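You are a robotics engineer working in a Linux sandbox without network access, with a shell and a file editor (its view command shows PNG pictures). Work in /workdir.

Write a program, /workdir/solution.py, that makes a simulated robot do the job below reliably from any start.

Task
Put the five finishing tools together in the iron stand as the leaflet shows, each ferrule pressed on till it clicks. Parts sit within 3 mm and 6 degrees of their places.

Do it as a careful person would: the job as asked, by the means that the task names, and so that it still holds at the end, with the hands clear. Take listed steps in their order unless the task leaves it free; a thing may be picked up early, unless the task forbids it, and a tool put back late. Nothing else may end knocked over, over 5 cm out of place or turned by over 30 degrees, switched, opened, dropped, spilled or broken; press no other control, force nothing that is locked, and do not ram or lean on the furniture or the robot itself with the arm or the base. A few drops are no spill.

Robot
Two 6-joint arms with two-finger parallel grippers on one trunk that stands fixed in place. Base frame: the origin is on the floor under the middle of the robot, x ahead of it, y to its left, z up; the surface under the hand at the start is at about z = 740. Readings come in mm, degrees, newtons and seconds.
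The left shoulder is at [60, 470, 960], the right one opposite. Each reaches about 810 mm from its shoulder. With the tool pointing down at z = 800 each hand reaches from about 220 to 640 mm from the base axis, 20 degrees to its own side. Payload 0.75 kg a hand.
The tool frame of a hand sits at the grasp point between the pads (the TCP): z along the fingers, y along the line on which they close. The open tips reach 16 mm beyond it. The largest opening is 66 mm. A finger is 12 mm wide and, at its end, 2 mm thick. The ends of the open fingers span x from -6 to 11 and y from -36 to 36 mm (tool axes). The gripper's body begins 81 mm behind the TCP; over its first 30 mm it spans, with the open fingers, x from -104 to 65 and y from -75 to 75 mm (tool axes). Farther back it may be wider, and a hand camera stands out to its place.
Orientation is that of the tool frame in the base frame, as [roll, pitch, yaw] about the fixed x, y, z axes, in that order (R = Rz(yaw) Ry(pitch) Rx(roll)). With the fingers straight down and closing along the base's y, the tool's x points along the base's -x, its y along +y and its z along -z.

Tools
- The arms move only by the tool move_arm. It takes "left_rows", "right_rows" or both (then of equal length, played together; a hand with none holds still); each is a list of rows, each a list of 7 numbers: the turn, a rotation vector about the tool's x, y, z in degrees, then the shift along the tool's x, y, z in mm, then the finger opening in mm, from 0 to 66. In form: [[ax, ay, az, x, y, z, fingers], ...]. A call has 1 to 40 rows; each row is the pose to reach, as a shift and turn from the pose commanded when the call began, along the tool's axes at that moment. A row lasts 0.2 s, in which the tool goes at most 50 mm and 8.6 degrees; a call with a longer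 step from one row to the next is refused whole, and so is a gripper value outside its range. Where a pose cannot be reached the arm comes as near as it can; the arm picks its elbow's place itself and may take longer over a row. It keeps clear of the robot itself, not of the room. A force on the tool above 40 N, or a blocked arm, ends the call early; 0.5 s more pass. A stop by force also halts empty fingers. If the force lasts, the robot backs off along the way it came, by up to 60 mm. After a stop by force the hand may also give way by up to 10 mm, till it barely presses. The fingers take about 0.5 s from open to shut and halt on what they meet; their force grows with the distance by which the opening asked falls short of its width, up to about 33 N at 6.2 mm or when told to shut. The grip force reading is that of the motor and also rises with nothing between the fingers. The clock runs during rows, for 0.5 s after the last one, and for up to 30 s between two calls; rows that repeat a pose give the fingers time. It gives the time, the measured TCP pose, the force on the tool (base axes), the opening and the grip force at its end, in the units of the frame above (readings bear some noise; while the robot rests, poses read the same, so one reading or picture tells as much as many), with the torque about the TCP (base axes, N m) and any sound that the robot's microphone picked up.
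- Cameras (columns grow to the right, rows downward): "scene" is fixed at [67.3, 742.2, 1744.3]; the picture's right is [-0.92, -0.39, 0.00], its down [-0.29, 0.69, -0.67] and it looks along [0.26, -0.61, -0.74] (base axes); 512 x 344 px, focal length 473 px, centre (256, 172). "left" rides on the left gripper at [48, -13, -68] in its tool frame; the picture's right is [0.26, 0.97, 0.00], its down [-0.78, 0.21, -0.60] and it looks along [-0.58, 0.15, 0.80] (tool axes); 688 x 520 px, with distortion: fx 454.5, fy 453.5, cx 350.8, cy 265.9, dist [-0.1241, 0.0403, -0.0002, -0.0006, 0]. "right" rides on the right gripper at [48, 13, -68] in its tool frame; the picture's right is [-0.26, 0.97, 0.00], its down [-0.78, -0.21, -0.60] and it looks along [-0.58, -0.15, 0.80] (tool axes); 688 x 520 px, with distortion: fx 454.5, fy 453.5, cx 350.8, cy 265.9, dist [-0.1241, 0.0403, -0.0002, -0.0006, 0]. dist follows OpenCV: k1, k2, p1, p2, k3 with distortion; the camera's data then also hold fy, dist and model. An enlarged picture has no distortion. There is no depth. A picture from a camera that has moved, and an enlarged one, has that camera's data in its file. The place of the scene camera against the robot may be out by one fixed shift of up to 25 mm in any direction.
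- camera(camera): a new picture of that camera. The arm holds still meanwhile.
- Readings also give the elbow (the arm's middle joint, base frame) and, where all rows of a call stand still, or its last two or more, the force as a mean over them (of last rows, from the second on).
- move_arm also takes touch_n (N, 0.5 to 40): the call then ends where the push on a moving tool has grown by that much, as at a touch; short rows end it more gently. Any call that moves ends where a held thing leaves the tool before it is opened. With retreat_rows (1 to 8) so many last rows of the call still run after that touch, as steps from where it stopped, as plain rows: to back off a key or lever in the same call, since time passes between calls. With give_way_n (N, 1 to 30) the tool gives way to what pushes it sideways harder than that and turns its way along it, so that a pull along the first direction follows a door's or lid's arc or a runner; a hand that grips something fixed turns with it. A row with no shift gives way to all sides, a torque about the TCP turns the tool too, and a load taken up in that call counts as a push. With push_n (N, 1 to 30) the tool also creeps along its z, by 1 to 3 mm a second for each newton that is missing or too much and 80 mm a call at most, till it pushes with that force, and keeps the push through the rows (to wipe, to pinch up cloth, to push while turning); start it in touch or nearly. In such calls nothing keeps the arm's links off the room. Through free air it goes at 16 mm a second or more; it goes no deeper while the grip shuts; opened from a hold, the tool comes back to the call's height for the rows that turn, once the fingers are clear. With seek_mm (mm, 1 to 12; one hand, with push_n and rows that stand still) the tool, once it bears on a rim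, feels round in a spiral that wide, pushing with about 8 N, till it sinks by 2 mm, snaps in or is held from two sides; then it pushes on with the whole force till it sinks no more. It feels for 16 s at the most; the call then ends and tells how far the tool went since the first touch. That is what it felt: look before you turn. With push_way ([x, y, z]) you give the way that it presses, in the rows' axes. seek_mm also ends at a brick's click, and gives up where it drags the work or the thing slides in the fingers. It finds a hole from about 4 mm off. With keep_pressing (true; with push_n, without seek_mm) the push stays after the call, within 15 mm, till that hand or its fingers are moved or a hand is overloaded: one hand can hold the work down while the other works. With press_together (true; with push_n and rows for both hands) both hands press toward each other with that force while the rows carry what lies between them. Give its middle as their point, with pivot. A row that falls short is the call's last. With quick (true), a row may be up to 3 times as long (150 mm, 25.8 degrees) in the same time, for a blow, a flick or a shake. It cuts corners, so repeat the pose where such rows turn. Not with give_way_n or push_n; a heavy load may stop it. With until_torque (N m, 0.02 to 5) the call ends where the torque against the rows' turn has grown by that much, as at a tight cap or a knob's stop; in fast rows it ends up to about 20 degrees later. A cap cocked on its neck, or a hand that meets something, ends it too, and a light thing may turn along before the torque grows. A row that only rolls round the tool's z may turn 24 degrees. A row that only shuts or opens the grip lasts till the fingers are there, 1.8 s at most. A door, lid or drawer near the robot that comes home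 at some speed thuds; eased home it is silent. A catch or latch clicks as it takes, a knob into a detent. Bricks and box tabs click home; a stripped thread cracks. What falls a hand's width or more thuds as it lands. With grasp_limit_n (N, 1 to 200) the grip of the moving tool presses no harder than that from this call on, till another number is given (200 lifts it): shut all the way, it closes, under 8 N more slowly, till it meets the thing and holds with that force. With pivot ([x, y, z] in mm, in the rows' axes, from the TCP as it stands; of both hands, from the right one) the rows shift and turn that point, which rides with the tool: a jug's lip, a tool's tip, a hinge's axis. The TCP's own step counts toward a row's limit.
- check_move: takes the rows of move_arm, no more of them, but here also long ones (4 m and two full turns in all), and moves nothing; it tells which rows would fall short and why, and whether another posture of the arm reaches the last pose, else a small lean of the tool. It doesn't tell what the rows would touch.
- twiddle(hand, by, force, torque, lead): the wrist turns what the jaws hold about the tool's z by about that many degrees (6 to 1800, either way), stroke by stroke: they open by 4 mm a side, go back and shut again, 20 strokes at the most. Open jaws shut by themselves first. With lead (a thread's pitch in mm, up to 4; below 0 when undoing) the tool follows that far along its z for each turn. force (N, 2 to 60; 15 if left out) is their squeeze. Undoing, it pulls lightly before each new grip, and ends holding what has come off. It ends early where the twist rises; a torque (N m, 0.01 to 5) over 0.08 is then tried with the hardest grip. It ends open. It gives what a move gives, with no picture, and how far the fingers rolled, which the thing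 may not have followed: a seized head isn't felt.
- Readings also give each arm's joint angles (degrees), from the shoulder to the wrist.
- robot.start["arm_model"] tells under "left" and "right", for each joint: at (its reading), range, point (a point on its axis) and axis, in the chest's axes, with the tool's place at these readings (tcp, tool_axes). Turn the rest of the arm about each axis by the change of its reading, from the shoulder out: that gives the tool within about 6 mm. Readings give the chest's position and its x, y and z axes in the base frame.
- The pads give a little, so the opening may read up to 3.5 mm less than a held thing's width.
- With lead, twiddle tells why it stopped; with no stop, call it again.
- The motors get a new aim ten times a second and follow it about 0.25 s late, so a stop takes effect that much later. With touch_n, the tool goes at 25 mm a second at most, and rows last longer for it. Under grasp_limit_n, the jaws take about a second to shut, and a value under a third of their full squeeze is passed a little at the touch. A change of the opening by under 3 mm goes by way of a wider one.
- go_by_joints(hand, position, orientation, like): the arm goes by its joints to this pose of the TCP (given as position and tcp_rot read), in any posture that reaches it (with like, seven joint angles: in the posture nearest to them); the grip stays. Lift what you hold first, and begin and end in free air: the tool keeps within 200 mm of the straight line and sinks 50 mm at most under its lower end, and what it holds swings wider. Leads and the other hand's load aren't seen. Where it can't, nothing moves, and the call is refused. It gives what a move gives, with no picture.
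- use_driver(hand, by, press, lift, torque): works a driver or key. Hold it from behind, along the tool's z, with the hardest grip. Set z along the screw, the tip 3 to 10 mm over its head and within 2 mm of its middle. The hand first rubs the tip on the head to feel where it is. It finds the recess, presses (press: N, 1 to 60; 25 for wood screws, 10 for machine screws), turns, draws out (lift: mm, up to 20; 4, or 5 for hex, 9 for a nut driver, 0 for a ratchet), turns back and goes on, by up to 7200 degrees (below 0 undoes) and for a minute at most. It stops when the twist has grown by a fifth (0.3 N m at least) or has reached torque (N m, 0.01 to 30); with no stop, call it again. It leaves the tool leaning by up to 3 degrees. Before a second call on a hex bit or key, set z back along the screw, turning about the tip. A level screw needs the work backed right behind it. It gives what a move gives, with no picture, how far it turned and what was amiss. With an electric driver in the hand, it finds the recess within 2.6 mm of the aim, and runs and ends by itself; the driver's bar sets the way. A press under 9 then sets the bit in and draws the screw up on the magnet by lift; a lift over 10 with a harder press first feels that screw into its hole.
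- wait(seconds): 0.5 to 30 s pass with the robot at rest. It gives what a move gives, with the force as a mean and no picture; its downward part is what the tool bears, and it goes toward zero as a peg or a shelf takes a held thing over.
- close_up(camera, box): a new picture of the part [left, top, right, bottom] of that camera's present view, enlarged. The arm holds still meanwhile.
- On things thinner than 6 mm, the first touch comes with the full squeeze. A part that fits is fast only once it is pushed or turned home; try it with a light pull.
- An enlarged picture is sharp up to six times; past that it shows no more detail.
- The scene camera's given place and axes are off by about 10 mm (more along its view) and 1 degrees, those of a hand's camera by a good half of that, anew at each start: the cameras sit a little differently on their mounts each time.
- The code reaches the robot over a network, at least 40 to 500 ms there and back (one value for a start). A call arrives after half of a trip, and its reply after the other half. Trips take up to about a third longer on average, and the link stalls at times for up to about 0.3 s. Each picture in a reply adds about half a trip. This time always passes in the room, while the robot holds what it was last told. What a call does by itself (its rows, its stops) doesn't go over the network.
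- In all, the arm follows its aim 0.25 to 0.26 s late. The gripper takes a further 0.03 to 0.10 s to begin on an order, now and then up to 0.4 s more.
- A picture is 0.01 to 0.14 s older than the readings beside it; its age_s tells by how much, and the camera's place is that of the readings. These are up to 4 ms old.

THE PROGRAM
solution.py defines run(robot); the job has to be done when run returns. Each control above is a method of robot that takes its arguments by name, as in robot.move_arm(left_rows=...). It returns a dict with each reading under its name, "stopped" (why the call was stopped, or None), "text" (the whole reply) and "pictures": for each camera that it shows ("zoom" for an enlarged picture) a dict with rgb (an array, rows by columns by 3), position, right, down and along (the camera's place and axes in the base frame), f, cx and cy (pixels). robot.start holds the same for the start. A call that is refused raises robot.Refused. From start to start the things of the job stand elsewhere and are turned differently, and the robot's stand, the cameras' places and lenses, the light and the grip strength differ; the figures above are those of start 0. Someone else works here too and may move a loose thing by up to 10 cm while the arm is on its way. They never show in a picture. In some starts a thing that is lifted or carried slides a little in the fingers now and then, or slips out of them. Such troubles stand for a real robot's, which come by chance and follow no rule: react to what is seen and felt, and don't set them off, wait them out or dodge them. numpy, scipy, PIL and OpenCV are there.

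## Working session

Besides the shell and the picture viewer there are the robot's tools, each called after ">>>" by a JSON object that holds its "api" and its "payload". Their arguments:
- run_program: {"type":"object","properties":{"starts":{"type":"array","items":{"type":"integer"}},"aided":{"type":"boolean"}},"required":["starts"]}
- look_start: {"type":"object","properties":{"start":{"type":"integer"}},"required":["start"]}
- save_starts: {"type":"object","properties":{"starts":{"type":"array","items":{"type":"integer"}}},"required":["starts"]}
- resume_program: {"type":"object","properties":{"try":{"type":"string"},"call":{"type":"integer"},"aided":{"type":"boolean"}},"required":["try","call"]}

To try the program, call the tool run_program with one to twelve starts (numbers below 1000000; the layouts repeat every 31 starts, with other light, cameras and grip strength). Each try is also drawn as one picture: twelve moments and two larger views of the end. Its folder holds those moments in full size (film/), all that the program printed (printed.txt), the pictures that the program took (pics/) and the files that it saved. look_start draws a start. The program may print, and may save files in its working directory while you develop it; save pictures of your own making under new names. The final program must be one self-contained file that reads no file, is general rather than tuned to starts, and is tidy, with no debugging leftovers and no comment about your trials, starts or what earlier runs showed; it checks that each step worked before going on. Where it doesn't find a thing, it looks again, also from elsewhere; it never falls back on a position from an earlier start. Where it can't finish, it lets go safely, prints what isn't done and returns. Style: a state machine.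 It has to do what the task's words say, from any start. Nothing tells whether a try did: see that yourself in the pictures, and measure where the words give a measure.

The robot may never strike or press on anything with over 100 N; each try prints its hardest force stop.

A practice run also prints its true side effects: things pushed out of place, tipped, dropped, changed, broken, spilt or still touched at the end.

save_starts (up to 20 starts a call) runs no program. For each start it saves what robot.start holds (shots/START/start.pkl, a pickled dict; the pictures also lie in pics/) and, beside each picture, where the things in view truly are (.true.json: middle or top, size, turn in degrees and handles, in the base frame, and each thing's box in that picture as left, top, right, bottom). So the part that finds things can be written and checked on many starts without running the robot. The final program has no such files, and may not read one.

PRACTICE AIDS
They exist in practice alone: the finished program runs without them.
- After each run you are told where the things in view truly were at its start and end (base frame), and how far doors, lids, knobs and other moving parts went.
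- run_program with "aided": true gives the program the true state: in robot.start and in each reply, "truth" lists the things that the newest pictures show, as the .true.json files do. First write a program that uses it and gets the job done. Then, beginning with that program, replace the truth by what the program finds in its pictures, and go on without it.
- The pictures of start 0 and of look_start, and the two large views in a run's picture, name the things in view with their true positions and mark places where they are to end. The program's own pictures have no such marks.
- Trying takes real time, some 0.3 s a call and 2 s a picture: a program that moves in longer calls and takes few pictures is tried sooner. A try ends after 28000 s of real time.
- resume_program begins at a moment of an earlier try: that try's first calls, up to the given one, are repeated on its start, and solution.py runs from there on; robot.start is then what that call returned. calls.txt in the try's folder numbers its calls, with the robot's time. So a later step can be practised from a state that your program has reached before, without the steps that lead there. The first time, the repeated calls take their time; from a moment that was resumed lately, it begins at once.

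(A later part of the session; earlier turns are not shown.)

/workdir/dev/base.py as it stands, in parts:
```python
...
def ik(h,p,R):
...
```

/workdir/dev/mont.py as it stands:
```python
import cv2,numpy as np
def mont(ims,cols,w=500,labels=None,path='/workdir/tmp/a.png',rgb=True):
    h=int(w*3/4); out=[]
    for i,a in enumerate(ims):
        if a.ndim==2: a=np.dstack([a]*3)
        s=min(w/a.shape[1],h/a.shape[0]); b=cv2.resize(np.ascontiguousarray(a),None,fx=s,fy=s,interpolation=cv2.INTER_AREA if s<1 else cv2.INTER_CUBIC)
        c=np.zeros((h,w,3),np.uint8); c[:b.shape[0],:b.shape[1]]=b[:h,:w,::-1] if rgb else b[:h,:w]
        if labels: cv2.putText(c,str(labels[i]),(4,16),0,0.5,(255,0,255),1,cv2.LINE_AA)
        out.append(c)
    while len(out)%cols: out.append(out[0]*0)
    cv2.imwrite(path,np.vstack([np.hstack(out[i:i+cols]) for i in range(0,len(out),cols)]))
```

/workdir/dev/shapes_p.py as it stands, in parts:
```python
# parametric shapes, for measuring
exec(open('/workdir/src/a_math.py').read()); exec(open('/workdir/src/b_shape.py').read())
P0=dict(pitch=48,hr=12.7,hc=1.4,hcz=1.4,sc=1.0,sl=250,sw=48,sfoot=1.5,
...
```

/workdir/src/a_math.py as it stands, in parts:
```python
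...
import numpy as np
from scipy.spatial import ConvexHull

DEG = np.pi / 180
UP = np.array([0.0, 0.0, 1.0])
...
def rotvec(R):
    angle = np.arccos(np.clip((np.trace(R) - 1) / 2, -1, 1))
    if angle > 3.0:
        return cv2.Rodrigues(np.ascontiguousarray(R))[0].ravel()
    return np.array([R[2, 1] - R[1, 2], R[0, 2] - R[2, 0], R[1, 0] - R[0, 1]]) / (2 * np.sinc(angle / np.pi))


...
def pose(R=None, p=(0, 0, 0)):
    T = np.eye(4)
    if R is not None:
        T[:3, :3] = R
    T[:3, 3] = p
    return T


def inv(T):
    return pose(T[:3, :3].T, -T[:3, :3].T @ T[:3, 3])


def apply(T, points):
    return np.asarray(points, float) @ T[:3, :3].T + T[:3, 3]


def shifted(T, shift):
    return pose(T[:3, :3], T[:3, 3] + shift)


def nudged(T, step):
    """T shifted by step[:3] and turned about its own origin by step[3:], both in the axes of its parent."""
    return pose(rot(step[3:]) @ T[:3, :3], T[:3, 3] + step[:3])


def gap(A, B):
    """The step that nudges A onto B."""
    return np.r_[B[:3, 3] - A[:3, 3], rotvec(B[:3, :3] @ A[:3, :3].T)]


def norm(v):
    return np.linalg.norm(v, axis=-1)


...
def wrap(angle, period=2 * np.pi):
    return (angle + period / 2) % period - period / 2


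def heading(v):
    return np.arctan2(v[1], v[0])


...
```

```bash
cd /workdir; python3 - <<'E'
s=open('src/a_math.py').read()
s=s.replace('''def inv(T):
    return pose(T[:3, :3].T, -T[:3, :3].T @ T[:3, 3])


def apply(T, points):
    return np.asarray(points, float) @ T[:3, :3].T + T[:3, 3]
''','''def spin(axis, angle, origin=(0, 0, 0)):
    """Poses at an origin, turned about the x, y or z axis (0, 1, 2) by any array of angles."""
    i, j = (axis + 1) % 3, (axis + 2) % 3
    T = np.zeros((*np.shape(angle), 4, 4)) + pose(None, origin)
    T[..., i, i] = T[..., j, j] = np.cos(angle)
    T[..., j, i] = np.sin(angle)
    T[..., i, j] = -T[..., j, i]
    return T


def inv(T):
    return np.linalg.inv(T)


def apply(T, points):
    """One point or a list of points, moved by one pose or by each of many."""
    points = np.asarray(points, float)
    origin = T[..., :3, 3] if points.ndim == 1 else T[..., None, :3, 3]
    return points @ np.swapaxes(T[..., :3, :3], -1, -2) + origin
''')
s=s.replace('''def shifted(T, shift):
    return pose(T[:3, :3], T[:3, 3] + shift)
''','''def shifted(T, shift):
    return pose(None, shift) @ T
''')
s=s.replace("from scipy.spatial import ConvexHull\n","from scipy.spatial import ConvexHull\nfrom scipy.spatial.transform import Rotation\n")
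open('src/a_math.py','w').write(s)
E
cat > src/d_arm.py <<'E'
# ---------------------------------------------------------------------------------------------------------------------
# The arms: waist, shoulder, elbow, forearm roll, wrist and tool roll
# ---------------------------------------------------------------------------------------------------------------------

SHOULDERS = {"left": (60, 470, 960), "right": (60, -470, 960)}
UPPER_ARM, FOREARM, HAND = (59.55, 0, 300), 300.0, 199.73
JOINTS = [(2, (0, 0, 0)), (1, (0, 0, 0)), (1, UPPER_ARM), (2, (0, 0, FOREARM)), (1, (0, 0, 0)), (2, (0, 0, HAND))]
LOWEST = np.array([-150, -70, 24, -150, 16, -165]) * DEG        # the wrist stays bent one way, clear of its singularity
HIGHEST = np.array([150, 66, 160, 150, 118, 165]) * DEG
PLAY = np.array([0.3, 0.7, 0.55, 0.25, 0.25, 0.4]) * DEG        # how far friction lets each joint trail its aim
SAG = np.array([[0, 0, 0], [1.0, 0.5, 0.2], [0, 0.7, 0.15], [0, 0, 2.3], [0, 0, 0.7], [0, 0, 0]]) * DEG
OPEN = 66.0


def links(base, q):
    frames = [base]
    for k, (axis, origin) in enumerate(JOINTS):
        frames.append(frames[-1] @ spin(axis, q[..., k], origin))
    return frames[1:]


def joints_for(base, T):
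    """The joint angles that put the tool at one pose or at each of many; NaN where that is too far."""
    T = inv(base) @ T
    wrist = T[..., :3, 3] - HAND * T[..., :3, 2]
    upper, crank = norm(UPPER_ARM), np.arctan2(UPPER_ARM[0], UPPER_ARM[2])
    cosine = (norm(wrist) ** 2 - upper ** 2 - FOREARM ** 2) / (2 * upper * FOREARM)
    bend = np.arccos(np.where(abs(cosine) <= 1, cosine, np.nan))
    waist = np.arctan2(wrist[..., 1], wrist[..., 0])
    lean = np.arctan2(norm(wrist[..., :2]), wrist[..., 2])
    lean = lean - np.arctan2(FOREARM * np.sin(bend), upper + FOREARM * cosine)
    M = spin(1, -lean - bend) @ spin(2, -waist) @ T
    return np.stack([waist, lean - crank, bend + crank, np.arctan2(M[..., 1, 2], M[..., 0, 2]),
                     np.arccos(np.clip(M[..., 2, 2], -1, 1)), np.arctan2(M[..., 2, 1], -M[..., 2, 0])], -1)


def jacobian(frames):
    """How each joint nudges the tool."""
    axes = np.array([frame[:3, axis] for frame, (axis, _) in zip(frames, JOINTS)])
    levers = np.array([frames[-1][:3, 3] - frame[:3, 3] for frame in frames])
    return np.c_[np.cross(axes, levers), axes].T


def sag(q):
    """How far gravity pulls each joint off its aim."""
    frames = links(np.eye(4), q)
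    spans = np.diff([frames[k][..., :3, 3] for k in (1, 2, 3, 5)], axis=0) / FOREARM
    axes = np.stack([frame[..., :3, axis] for frame, (axis, _) in zip(frames, JOINTS)])
    return np.einsum("js,j...x,s...x->...j", SAG, axes, np.cross(UP, spans))


class Arm:
    """Drives one arm to joint readings. A joint trails its aim by its sag, by its play and by a rest that is learnt."""

    def __init__(self, robot, side):
        self.robot, self.side = robot, side
        self.base = pose(None, SHOULDERS[side])
        self.signs = np.array([-1, 1, 1, -1, 1, -1] if side == "left" else [1] * 6)
        self.aim = None                     # the commanded tool pose
        self.way = np.zeros(6)              # which way each joint was last driven
        self.trim = np.zeros(6)
        self.opening = OPEN
        self.read(robot.start)

    def read(self, reply):
        value = lambda name: np.array(reply[f"{self.side}_{name}"], float)
        coarse = np.delete(value("joint angles"), 2) * self.signs * DEG
        frames = links(self.base, coarse)
        tool = pose(Rotation.from_euler("xyz", value("tcp_rot") * DEG).as_matrix(), value("position"))
        weights = np.repeat([1 / 0.06, 1 / (0.06 * DEG)], 3)
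        A = np.r_[jacobian(frames) * weights[:, None], np.eye(6) / (0.03 * DEG)]
        self.q = coarse + np.linalg.lstsq(A, np.r_[gap(frames[-1], tool) * weights, np.zeros(6)], rcond=None)[0]
        self.width, self.force = float(value("grip_width")), value("ft_force")
        self.reply = reply

    def aim_for(self, q, way):
        return links(self.base, q - sag(q) - self.trim + PLAY * way)[-1]

    def jump(self, q):
        """Goes by the robot's own joint move, after which the commanded pose is known."""
        aim = self.aim_for(q, 0)
        like = np.insert(q * self.signs / DEG, 2, 0)
        angles = Rotation.from_matrix(aim[:3, :3]).as_euler("xyz", degrees=True)
        self.read(self.robot.go_by_joints(hand=self.side, position=aim[:3, 3].tolist(), orientation=angles.tolist(),
                                          like=like.tolist()))
        self.aim = aim

    def send(self, aims, openings=None, **options):
        """Commands tool poses, one a row. Tells whether all of them ran."""
        openings = np.broadcast_to(self.opening if openings is None else openings, len(aims))
        steps = inv(self.aim) @ np.array(aims)
        rows = [[*(rotvec(T[:3, :3]) / DEG), *T[:3, 3], w] for T, w in zip(steps, openings)]
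        reply = self.robot.move_arm(**{f"{self.side}_rows": np.round(rows, 4).tolist()}, **options)
        self.aim, self.opening = aims[-1], float(openings[-1])
        self.read(reply)
        return not reply["stopped"]

    def follow(self, path, pace=30.0, **options):
        """Runs through joint waypoints, at most so many mm a row, easing in and out."""
        path = np.r_[[self.q], path]
        fine = np.concatenate([np.linspace(a, b, 8, endpoint=False) for a, b in zip(path, path[1:])] + [path[-1:]])
        tools = links(self.base, fine)[-1]
        strides = [max(norm(s[:3]), 280 * norm(s[3:]), 1e-6) for s in map(gap, tools, tools[1:])]
        marks = np.r_[0, np.cumsum(strides)]
        count = int(marks[-1] / pace) + 1
        speeds = np.ones(1) if count == 1 else np.r_[0.3, 0.7, np.ones(count - 1), 0.7, 0.3]
        q = np.array([np.interp(np.cumsum(speeds) / speeds.sum() * marks[-1], marks, c) for c in fine.T]).T
        aims = []
        for before, after in zip(np.r_[[self.q], q], q):
            self.way = np.where(abs(after - before) > 0.02 * DEG, np.sign(after - before), self.way)
            aims.append(self.aim_for(after, self.way))
        aims = spaced(self.aim, aims)
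        return all(self.send(aims[k:k + 40], **options) for k in range(0, len(aims), 40))


def spaced(start, aims):
    """The aims, with more between them where a row would be too long."""
    result = []
    for a, b in zip([start, *aims], aims):
        step = gap(a, b)
        count = int(max(norm(step[:3]) / 48, norm(step[3:]) / (8.3 * DEG))) + 1
        result += [nudged(a, step * k / count) for k in range(1, count + 1)]
    return result
E
cat > dev/lib.py <<'E'
import glob,pickle,sys
for _f in sorted(glob.glob('/workdir/src/*.py')):
    exec(compile(open(_f).read(),_f,'exec'))
np.set_printoptions(precision=2,suppress=True,linewidth=200,sign=' ',floatmode='fixed')
DOWN=spin(1,np.pi)
def toolpose(side,p,tilt,az=0,roll=0):
    d=np.array(p)-SHOULDERS[side]
    return spin(2,heading(d)+az*DEG,p)@spin(1,np.pi-tilt*DEG)@spin(2,roll*DEG)
E
cat > tmp/t1.py <<'E'
import sys; sys.path.insert(0,'/workdir/dev')
from lib import *
import base as B
b=pose(None,SHOULDERS['left']); T=toolpose('left',[450,100,800],20,10,30)
q=joints_for(b,T); print(q/DEG,B.ik('left',T[:3,3],T[:3,:3]),gap(links(b,q)[-1],T),sag(q)/DEG,sag(np.array([q,q]))/DEG)
print(T[:3,:3]-B.tool('left',[450,100,800],20,10,30))
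CAL=pickle.load(open('/workdir/tmp/cal0.pkl','rb')); print(CAL[0,'left'][1],CAL[0,'right'][1])
E
python3 tmp/t1.py
```

```text
[-44.94  36.92  89.10   6.87  34.54  13.56] [ 44.94  36.92  89.10  -6.87  34.54 -13.56] [ 0.00 -0.00  0.00 -0.00 -0.00 -0.00] [ 0.00  1.21  0.60 -0.08  0.15  0.00] [[ 0.00  1.21  0.60 -0.08  0.15  0.00]
 [ 0.00  1.21  0.60 -0.08  0.15  0.00]]
[[ 0.00  0.00  0.00]
 [ 0.00  0.00 -0.00]
 [-0.00 -0.00  0.00]]
[ 0.54  0.35  0.25 -0.69  1.68  1.05  8.35 -0.06  0.88 -0.25 -0.43 -6.63 -5.69  0.88  0.01  0.14  0.00] [ 0.07  0.41 -0.12 -1.03 -1.33 -5.56 -6.24  2.71  0.54 -0.05 -0.28 -5.93 -3.32  1.12 -0.17 -0.54 -0.06]
```

```bash
cd /workdir; cat > dev/exp.py <<'E'
from lib import *
CAL=pickle.load(open('/workdir/tmp/cal0.pkl','rb'))
class Rig:
    def __init__(s,robot,start=0):
        s.robot=robot; s.arms={h:Arm(robot,h) for h in SHOULDERS}; s.base={}; s.off={}; s.mount={}; s.log=[]; s.pics=[]
        for h,a in s.arms.items():
            M,c=CAL[start,h]; s.base[h]=pose(rot([c[9]*DEG,c[10]*DEG,0]),SHOULDERS[h]+c[6:9]); s.off[h]=c[:6]*DEG*a.signs
            s.mount[h]=nudged(M,np.r_[c[11:14],c[14:17]*DEG])
    def q(s,h,T):
        q=joints_for(s.base[h],T)-s.off[h]
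        assert np.all(q>LOWEST-.1) and np.all(q<HIGHEST+.1),(h,q/DEG)
        return q
    def tool(s,h): return links(s.base[h],s.arms[h].q+s.off[h])[-1]
    def go(s,h,T,**k): return s.arms[h].follow([s.q(h,T)],**k)
    def line(s,h,T,pace=8,**k):
        T0=s.tool(h); d=gap(T0,T); n=int(norm(d[:3])/10)+1
        return s.arms[h].follow([s.q(h,nudged(T0,d*i/n)) for i in range(1,n+1)],pace=pace,**k)
    def settle(s,h,T,tip=(0,0,0),tol=.5,n=10):
        a=s.arms[h]; q=s.q(h,T); errs=[]
        for i in range(n):
            e=apply(T,tip)-apply(s.tool(h),tip); errs.append(norm(e[:2]))
            if norm(e[:2])<tol and abs(e[2])<3*tol and norm(gap(s.tool(h),T)[3:])<1*DEG: break
            dq=q-a.q; way=np.where(abs(dq)>.03*DEG,np.sign(dq),a.way)
            if i: a.trim-=np.where(way==a.way,.6*dq,0)
            a.way=way; a.send([a.aim_for(q,way)])
        s.log.append(('settle',h,errs)); return np.array(errs)
    def grip(s,h,w,**k):
        a=s.arms[h]; a.send([a.aim]*2,w,**k); return a.width
    def say(s,h,tag,T=None):
        a=s.arms[h]; t=s.tool(h); r=a.reply
        extra=[l for l in r['text'].split('\n') if not l.startswith(('left','right','chest','time'))]
        print(tag,t[:3,3],'' if T is None else gap(T,t)*[1,1,1,1/DEG,1/DEG,1/DEG],'F',a.force,'w',a.width,r[h+'_grasp_force'],*extra)
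    def look(s,h,P,dist,tilt,az=0,roll=0):
        T=toolpose(h,P,tilt,az,roll); return shifted(T,-T[:3,:3]@apply(s.mount[h],[0,0,dist]))
    def zoom(s,h,P,half,tag):
        cam=s.tool(h)@s.mount[h]; c=apply(inv(cam),P); x=c[:2]/c[2]; u=x*(1-.124*(x@x)+.04*(x@x)**2)*454+[350,265]; r=max(half*454/c[2],43)
        b=np.array([u[0]-r*4/3,u[1]-r,u[0]+r*4/3,u[1]+r]); d=np.maximum(0,-b[:2])-np.maximum(0,b[2:]-[688,520])
        p=s.robot.close_up(camera=h,box=[int(v) for v in b+np.r_[d,d]])['pictures']['zoom']; s.keep(h,p,tag)
    def full(s,h,tag): s.keep(h,s.robot.camera(camera=h)['pictures'][h],tag)
    def keep(s,h,p,tag): s.pics.append(dict(tag=tag,h=h,pic=p,tools={k:s.tool(k) for k in s.arms},q={k:a.q for k,a in s.arms.items()},w={k:a.width for k,a in s.arms.items()},cam=s.tool(h)@s.mount[h]))
    def save(s): pickle.dump((s.pics,s.log),open('out.pkl','wb'))
E
cat > solution.py <<'E'
import sys; sys.path.insert(0,'/workdir/dev')
from exp import *
def run(robot):
    R=Rig(robot)
    try: job(R)
    finally: R.save()
def job(R):
    h='right'; o='left'; A=R.arms[h]
    for a in R.arms.values(): a.jump(a.q+np.array([0,-4,0,0,0,0])*DEG)
    sock=np.array([510,-70,740.])
    R.go(o,R.look(o,[470,-20,800],300,20,10))
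    # handle
    G=toolpose(h,[420,28,740+58],22,0)
    R.go(h,shifted(G,[0,0,120])); R.grip(h,42); R.line(h,shifted(G,[0,0,5])); print(R.settle(h,G)); R.say(h,'at',G)
    R.zoom(o,[420,28,790],60,'pre')
    R.grip(h,0); R.say(h,'shut',G); R.zoom(o,[420,28,790],60,'shut')
    grip=inv(R.tool(h))@pose(None,[420,28,740])
    R.line(h,shifted(G,[0,0,60])); R.say(h,'up')
    P=toolpose(h,sock,22,0); P=pose(P[:3,:3]@G[:3,:3].T,sock)@inv(grip)
    R.line(h,shifted(P,[0,0,60]),pace=15); R.line(h,shifted(P,[0,0,40])); print(R.settle(h,shifted(P,[0,0,38]),grip[:3,3]))
    R.zoom(o,sock+[0,0,70],60,'hover'); R.full(h,'own')
    for z in (30,22,14,10,7,4,1,-2):
        R.line(h,shifted(P,[0,0,z]),pace=3); R.say(h,'z%d'%z,P)
        if R.tool(h)[2,3]-P[2,3]>z+4: break
    R.zoom(o,sock+[0,0,70],60,'in')
    R.grip(h,40); R.say(h,'open',P); R.line(h,shifted(P,[0,0,110])); R.zoom(o,sock+[0,0,70],60,'done')
    # ferrule
    f=np.array([415,-51,740.]); G=toolpose(h,f,22,0); G=shifted(G,[0,0,3]-G[:3,:3]@[8.8,0,15.8])
    R.go(h,shifted(G,[0,0,160])); R.grip(h,36); R.line(h,shifted(G,[0,0,6])); 
    G=toolpose(h,f,22,0); G=shifted(G,[0,0,5]-G[:3,:3]@[3.5,0,14.5]); print(R.settle(h,G)); R.say(h,'at',G)
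    R.grip(h,0); R.say(h,'shut',G); R.zoom(o,f,30,'fshut')
    grip=inv(R.tool(h))@pose(None,f)
    R.line(h,shifted(G,[0,0,130]),pace=15); R.say(h,'up')
    P=toolpose(h,sock,22,0); P=pose(P[:3,:3]@G[:3,:3].T,sock)@inv(grip)
    R.line(h,shifted(P,[0,0,125]),pace=15); R.line(h,shifted(P,[0,0,106])); print(R.settle(h,shifted(P,[0,0,104]),grip[:3,3],.3))
    R.zoom(o,sock+[0,0,100],25,'fhover'); R.full(h,'own')
    for z in (101,98,95,92,89,86,83,80,77):
        R.line(h,shifted(P,[0,0,z]),pace=3); R.say(h,'z%d'%z,P)
        if R.tool(h)[2,3]-P[2,3]>z+4: break
    R.zoom(o,sock+[0,0,100],25,'fin')
E
```

```text
(no output)
```

>>> {"api": "run_program", "payload": {"starts": [0], "aided": true}}

```text
start 0: the program ran to its end; ended at 96 s after 83 calls; force stops 0; side effects: ferrule is still touched; picture: runs/011_start0/film.png
truly, at the start (base frame, mm): iron tool stand middle [510.0, 30.0, 757.0], turned -90.0 degrees; red handle middle [580.0, 164.0, 785.0], turned -111.0 degrees; star head middle [327.0, -52.0, 749.0], turned -35.0 degrees; yellow handle middle [334.0, -1.0, 785.0], turned -89.0 degrees; ring head middle [419.0, 197.0, 748.0], turned 107.0 degrees; green handle middle [312.0, 218.0, 785.0], turned -180.0 degrees; bar head middle [287.0, -138.0, 746.0], turned 52.0 degrees; blue handle middle [572.0, 49.0, 785.0], turned 55.0 degrees; cross head middle [377.0, 131.0, 748.0], turned -113.0 degrees; white handle middle [420.0, 28.0, 785.0], turned 95.0 degrees; triangle head middle [342.0, -215.0, 750.0], turned 169.0 degrees; ferrule middle [398.0, 68.0, 747.0], turned 90.0 degrees; ferrule middle [570.0, 117.0, 747.0], turned -118.0 degrees; ferrule middle [547.0, 274.0, 747.0], turned 27.0 degrees; ferrule middle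 [369.0, 219.0, 747.0], turned -4.0 degrees; ferrule middle [415.0, -51.0, 747.0], turned -62.0 degrees
truly, at the end (base frame, mm): iron tool stand middle [510.0, 30.0, 757.0], turned -90.0 degrees; red handle middle [580.0, 164.0, 785.0], turned -111.0 degrees; star head middle [327.0, -52.0, 749.0], turned -35.0 degrees; yellow handle middle [334.0, -1.0, 785.0], turned -89.0 degrees; ring head middle [419.0, 197.0, 748.0], turned 107.0 degrees; green handle middle [312.0, 218.0, 785.0], turned -180.0 degrees; blue handle middle [572.0, 49.0, 785.0], turned 55.0 degrees; cross head middle [377.0, 131.0, 748.0], turned -113.0 degrees; white handle middle [511.0, -70.0, 795.0], turned 81.0 degrees; ferrule middle [398.0, 68.0, 747.0], turned 90.0 degrees; ferrule middle [570.0, 117.0, 747.0], turned -118.0 degrees; ferrule middle [547.0, 274.0, 747.0], turned 27.0 degrees; ferrule middle [369.0, 219.0, 747.0], turned -4.0 degrees; ferrule middle [511.0, -70.0, 833.0], turned -68.0 degrees; head block middle [500.0, -170.0, 754.0], turned -90.0 degrees; tool leaflet middle [682.0, 30.0, 887.0], turned -90.0 degrees
[ 1.05  2.51  0.82  2.25  1.29  1.36  1.44  3.15  3.27  0.50]
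at [ 419.64   28.64  798.65] [-0.36  0.64  0.65  0.18  0.08 -0.01] F [-0.60  1.60  3.50] w 42.0 0.1
shut [ 420.15   28.47  798.15] [ 0.15  0.47  0.15  0.40  0.19  0.24] F [-3.30 -3.80  3.80] w 22.5 32.9
up [ 421.84   26.28  856.05]  F [ 0.80  1.20 -6.50] w 22.5 32.9
[ 1.26  1.50  1.25  1.19  2.45  1.34  0.42  0.62  1.63  2.04]
z30 [510.16 -70.64 828.04] [-0.09 -1.07 29.89  0.27 -0.03 -0.21] F [-0.50  1.00  3.60] w 22.5 33.3
z22 [510.60 -70.39 820.35] [ 0.35 -0.82 22.20  0.13  0.03  0.07] F [-10.90 -10.40   3.60] w 22.5 32.7
z14 [511.21 -69.84 812.94] [ 0.97 -0.27 14.79 -0.08 -0.00 -0.01] F [-9.10 -8.60  4.80] w 22.5 32.9
z10 [510.29 -70.17 808.34] [ 0.04 -0.60 10.19  0.48 -0.01 -0.44] F [ 0.50 -1.80  4.40] w 22.5 33.0
z7 [510.69 -69.76 808.34] [ 0.44 -0.18 10.19  0.13 -0.04 -0.02] F [-9.30 -8.90  4.20] w 22.5 32.5
z4 [511.21 -68.92 808.05] [ 0.96  0.65  9.90  0.21 -0.36 -0.09] F [-4.40 -5.50  7.10] w 22.5 32.7
open [511.44 -68.53 805.79] [ 1.20  1.04  7.64  0.28 -0.41 -0.16] F [-8.60 -8.70  3.10] w 40.2 0.1
[ 2.27  1.60  1.32  0.64  0.71  2.47  2.45  0.80  1.01  1.24]
at [413.84 -54.25 759.02] [ 0.25 -1.58 -0.73 -0.37  0.32 -0.05] F [ 6.80  7.20 -5.40] w 36.4 0.1
shut [413.51 -54.60 758.84] [-0.08 -1.93 -0.92 -0.26  0.17 -0.19] F [ 8.50  8.40  0.70] w 17.9 33.4
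up [414.72 -54.17 887.64]  F [ 0.40  0.10 -5.20] w 17.9 32.6
[ 1.09  1.13  1.72  1.21  0.98  0.43  0.69  2.17  1.35  1.80]
z101 [507.69 -74.17 857.63] [-0.32 -0.82 98.79 -0.27  0.30  0.26] F [-2.70 -1.60  2.30] w 17.9 33.0
z98 [508.05 -74.09 856.56] [ 0.03 -0.74 97.72 -0.12  0.11  0.10] F [ 2.20  1.20  3.50] w 17.9 32.8
z95 [507.98 -74.16 854.05] [-0.04 -0.81 95.21 -0.12  0.09  0.10] F [ 1.60  0.50  3.50] w 17.9 33.2
z92 [506.85 -74.78 850.04] [-1.17 -1.43 91.20 -0.18  0.17  0.11] F [-1.70 -0.80  3.10] w 17.9 33.5
z89 [509.11 -73.14 848.87] [ 1.09  0.22 90.04  0.03 -0.28  0.05] F [-11.60 -10.80   0.70] w 17.9 32.8
z86 [508.18 -72.80 844.99] [ 0.16  0.55 86.15  0.09 -0.18  0.04] F [ 2.00  1.40  3.70] w 17.9 33.1
z83 [507.76 -72.16 844.09] [-0.26  1.19 85.25  0.27 -0.24 -0.00] F [ 0.20 -0.90  6.30] w 17.9 32.8 heard: snap
z80 [508.35 -72.24 843.99] [ 0.33  1.11 85.15  0.59 -0.10  0.14] F [-0.10  1.00  8.10] w 17.9 32.9
```

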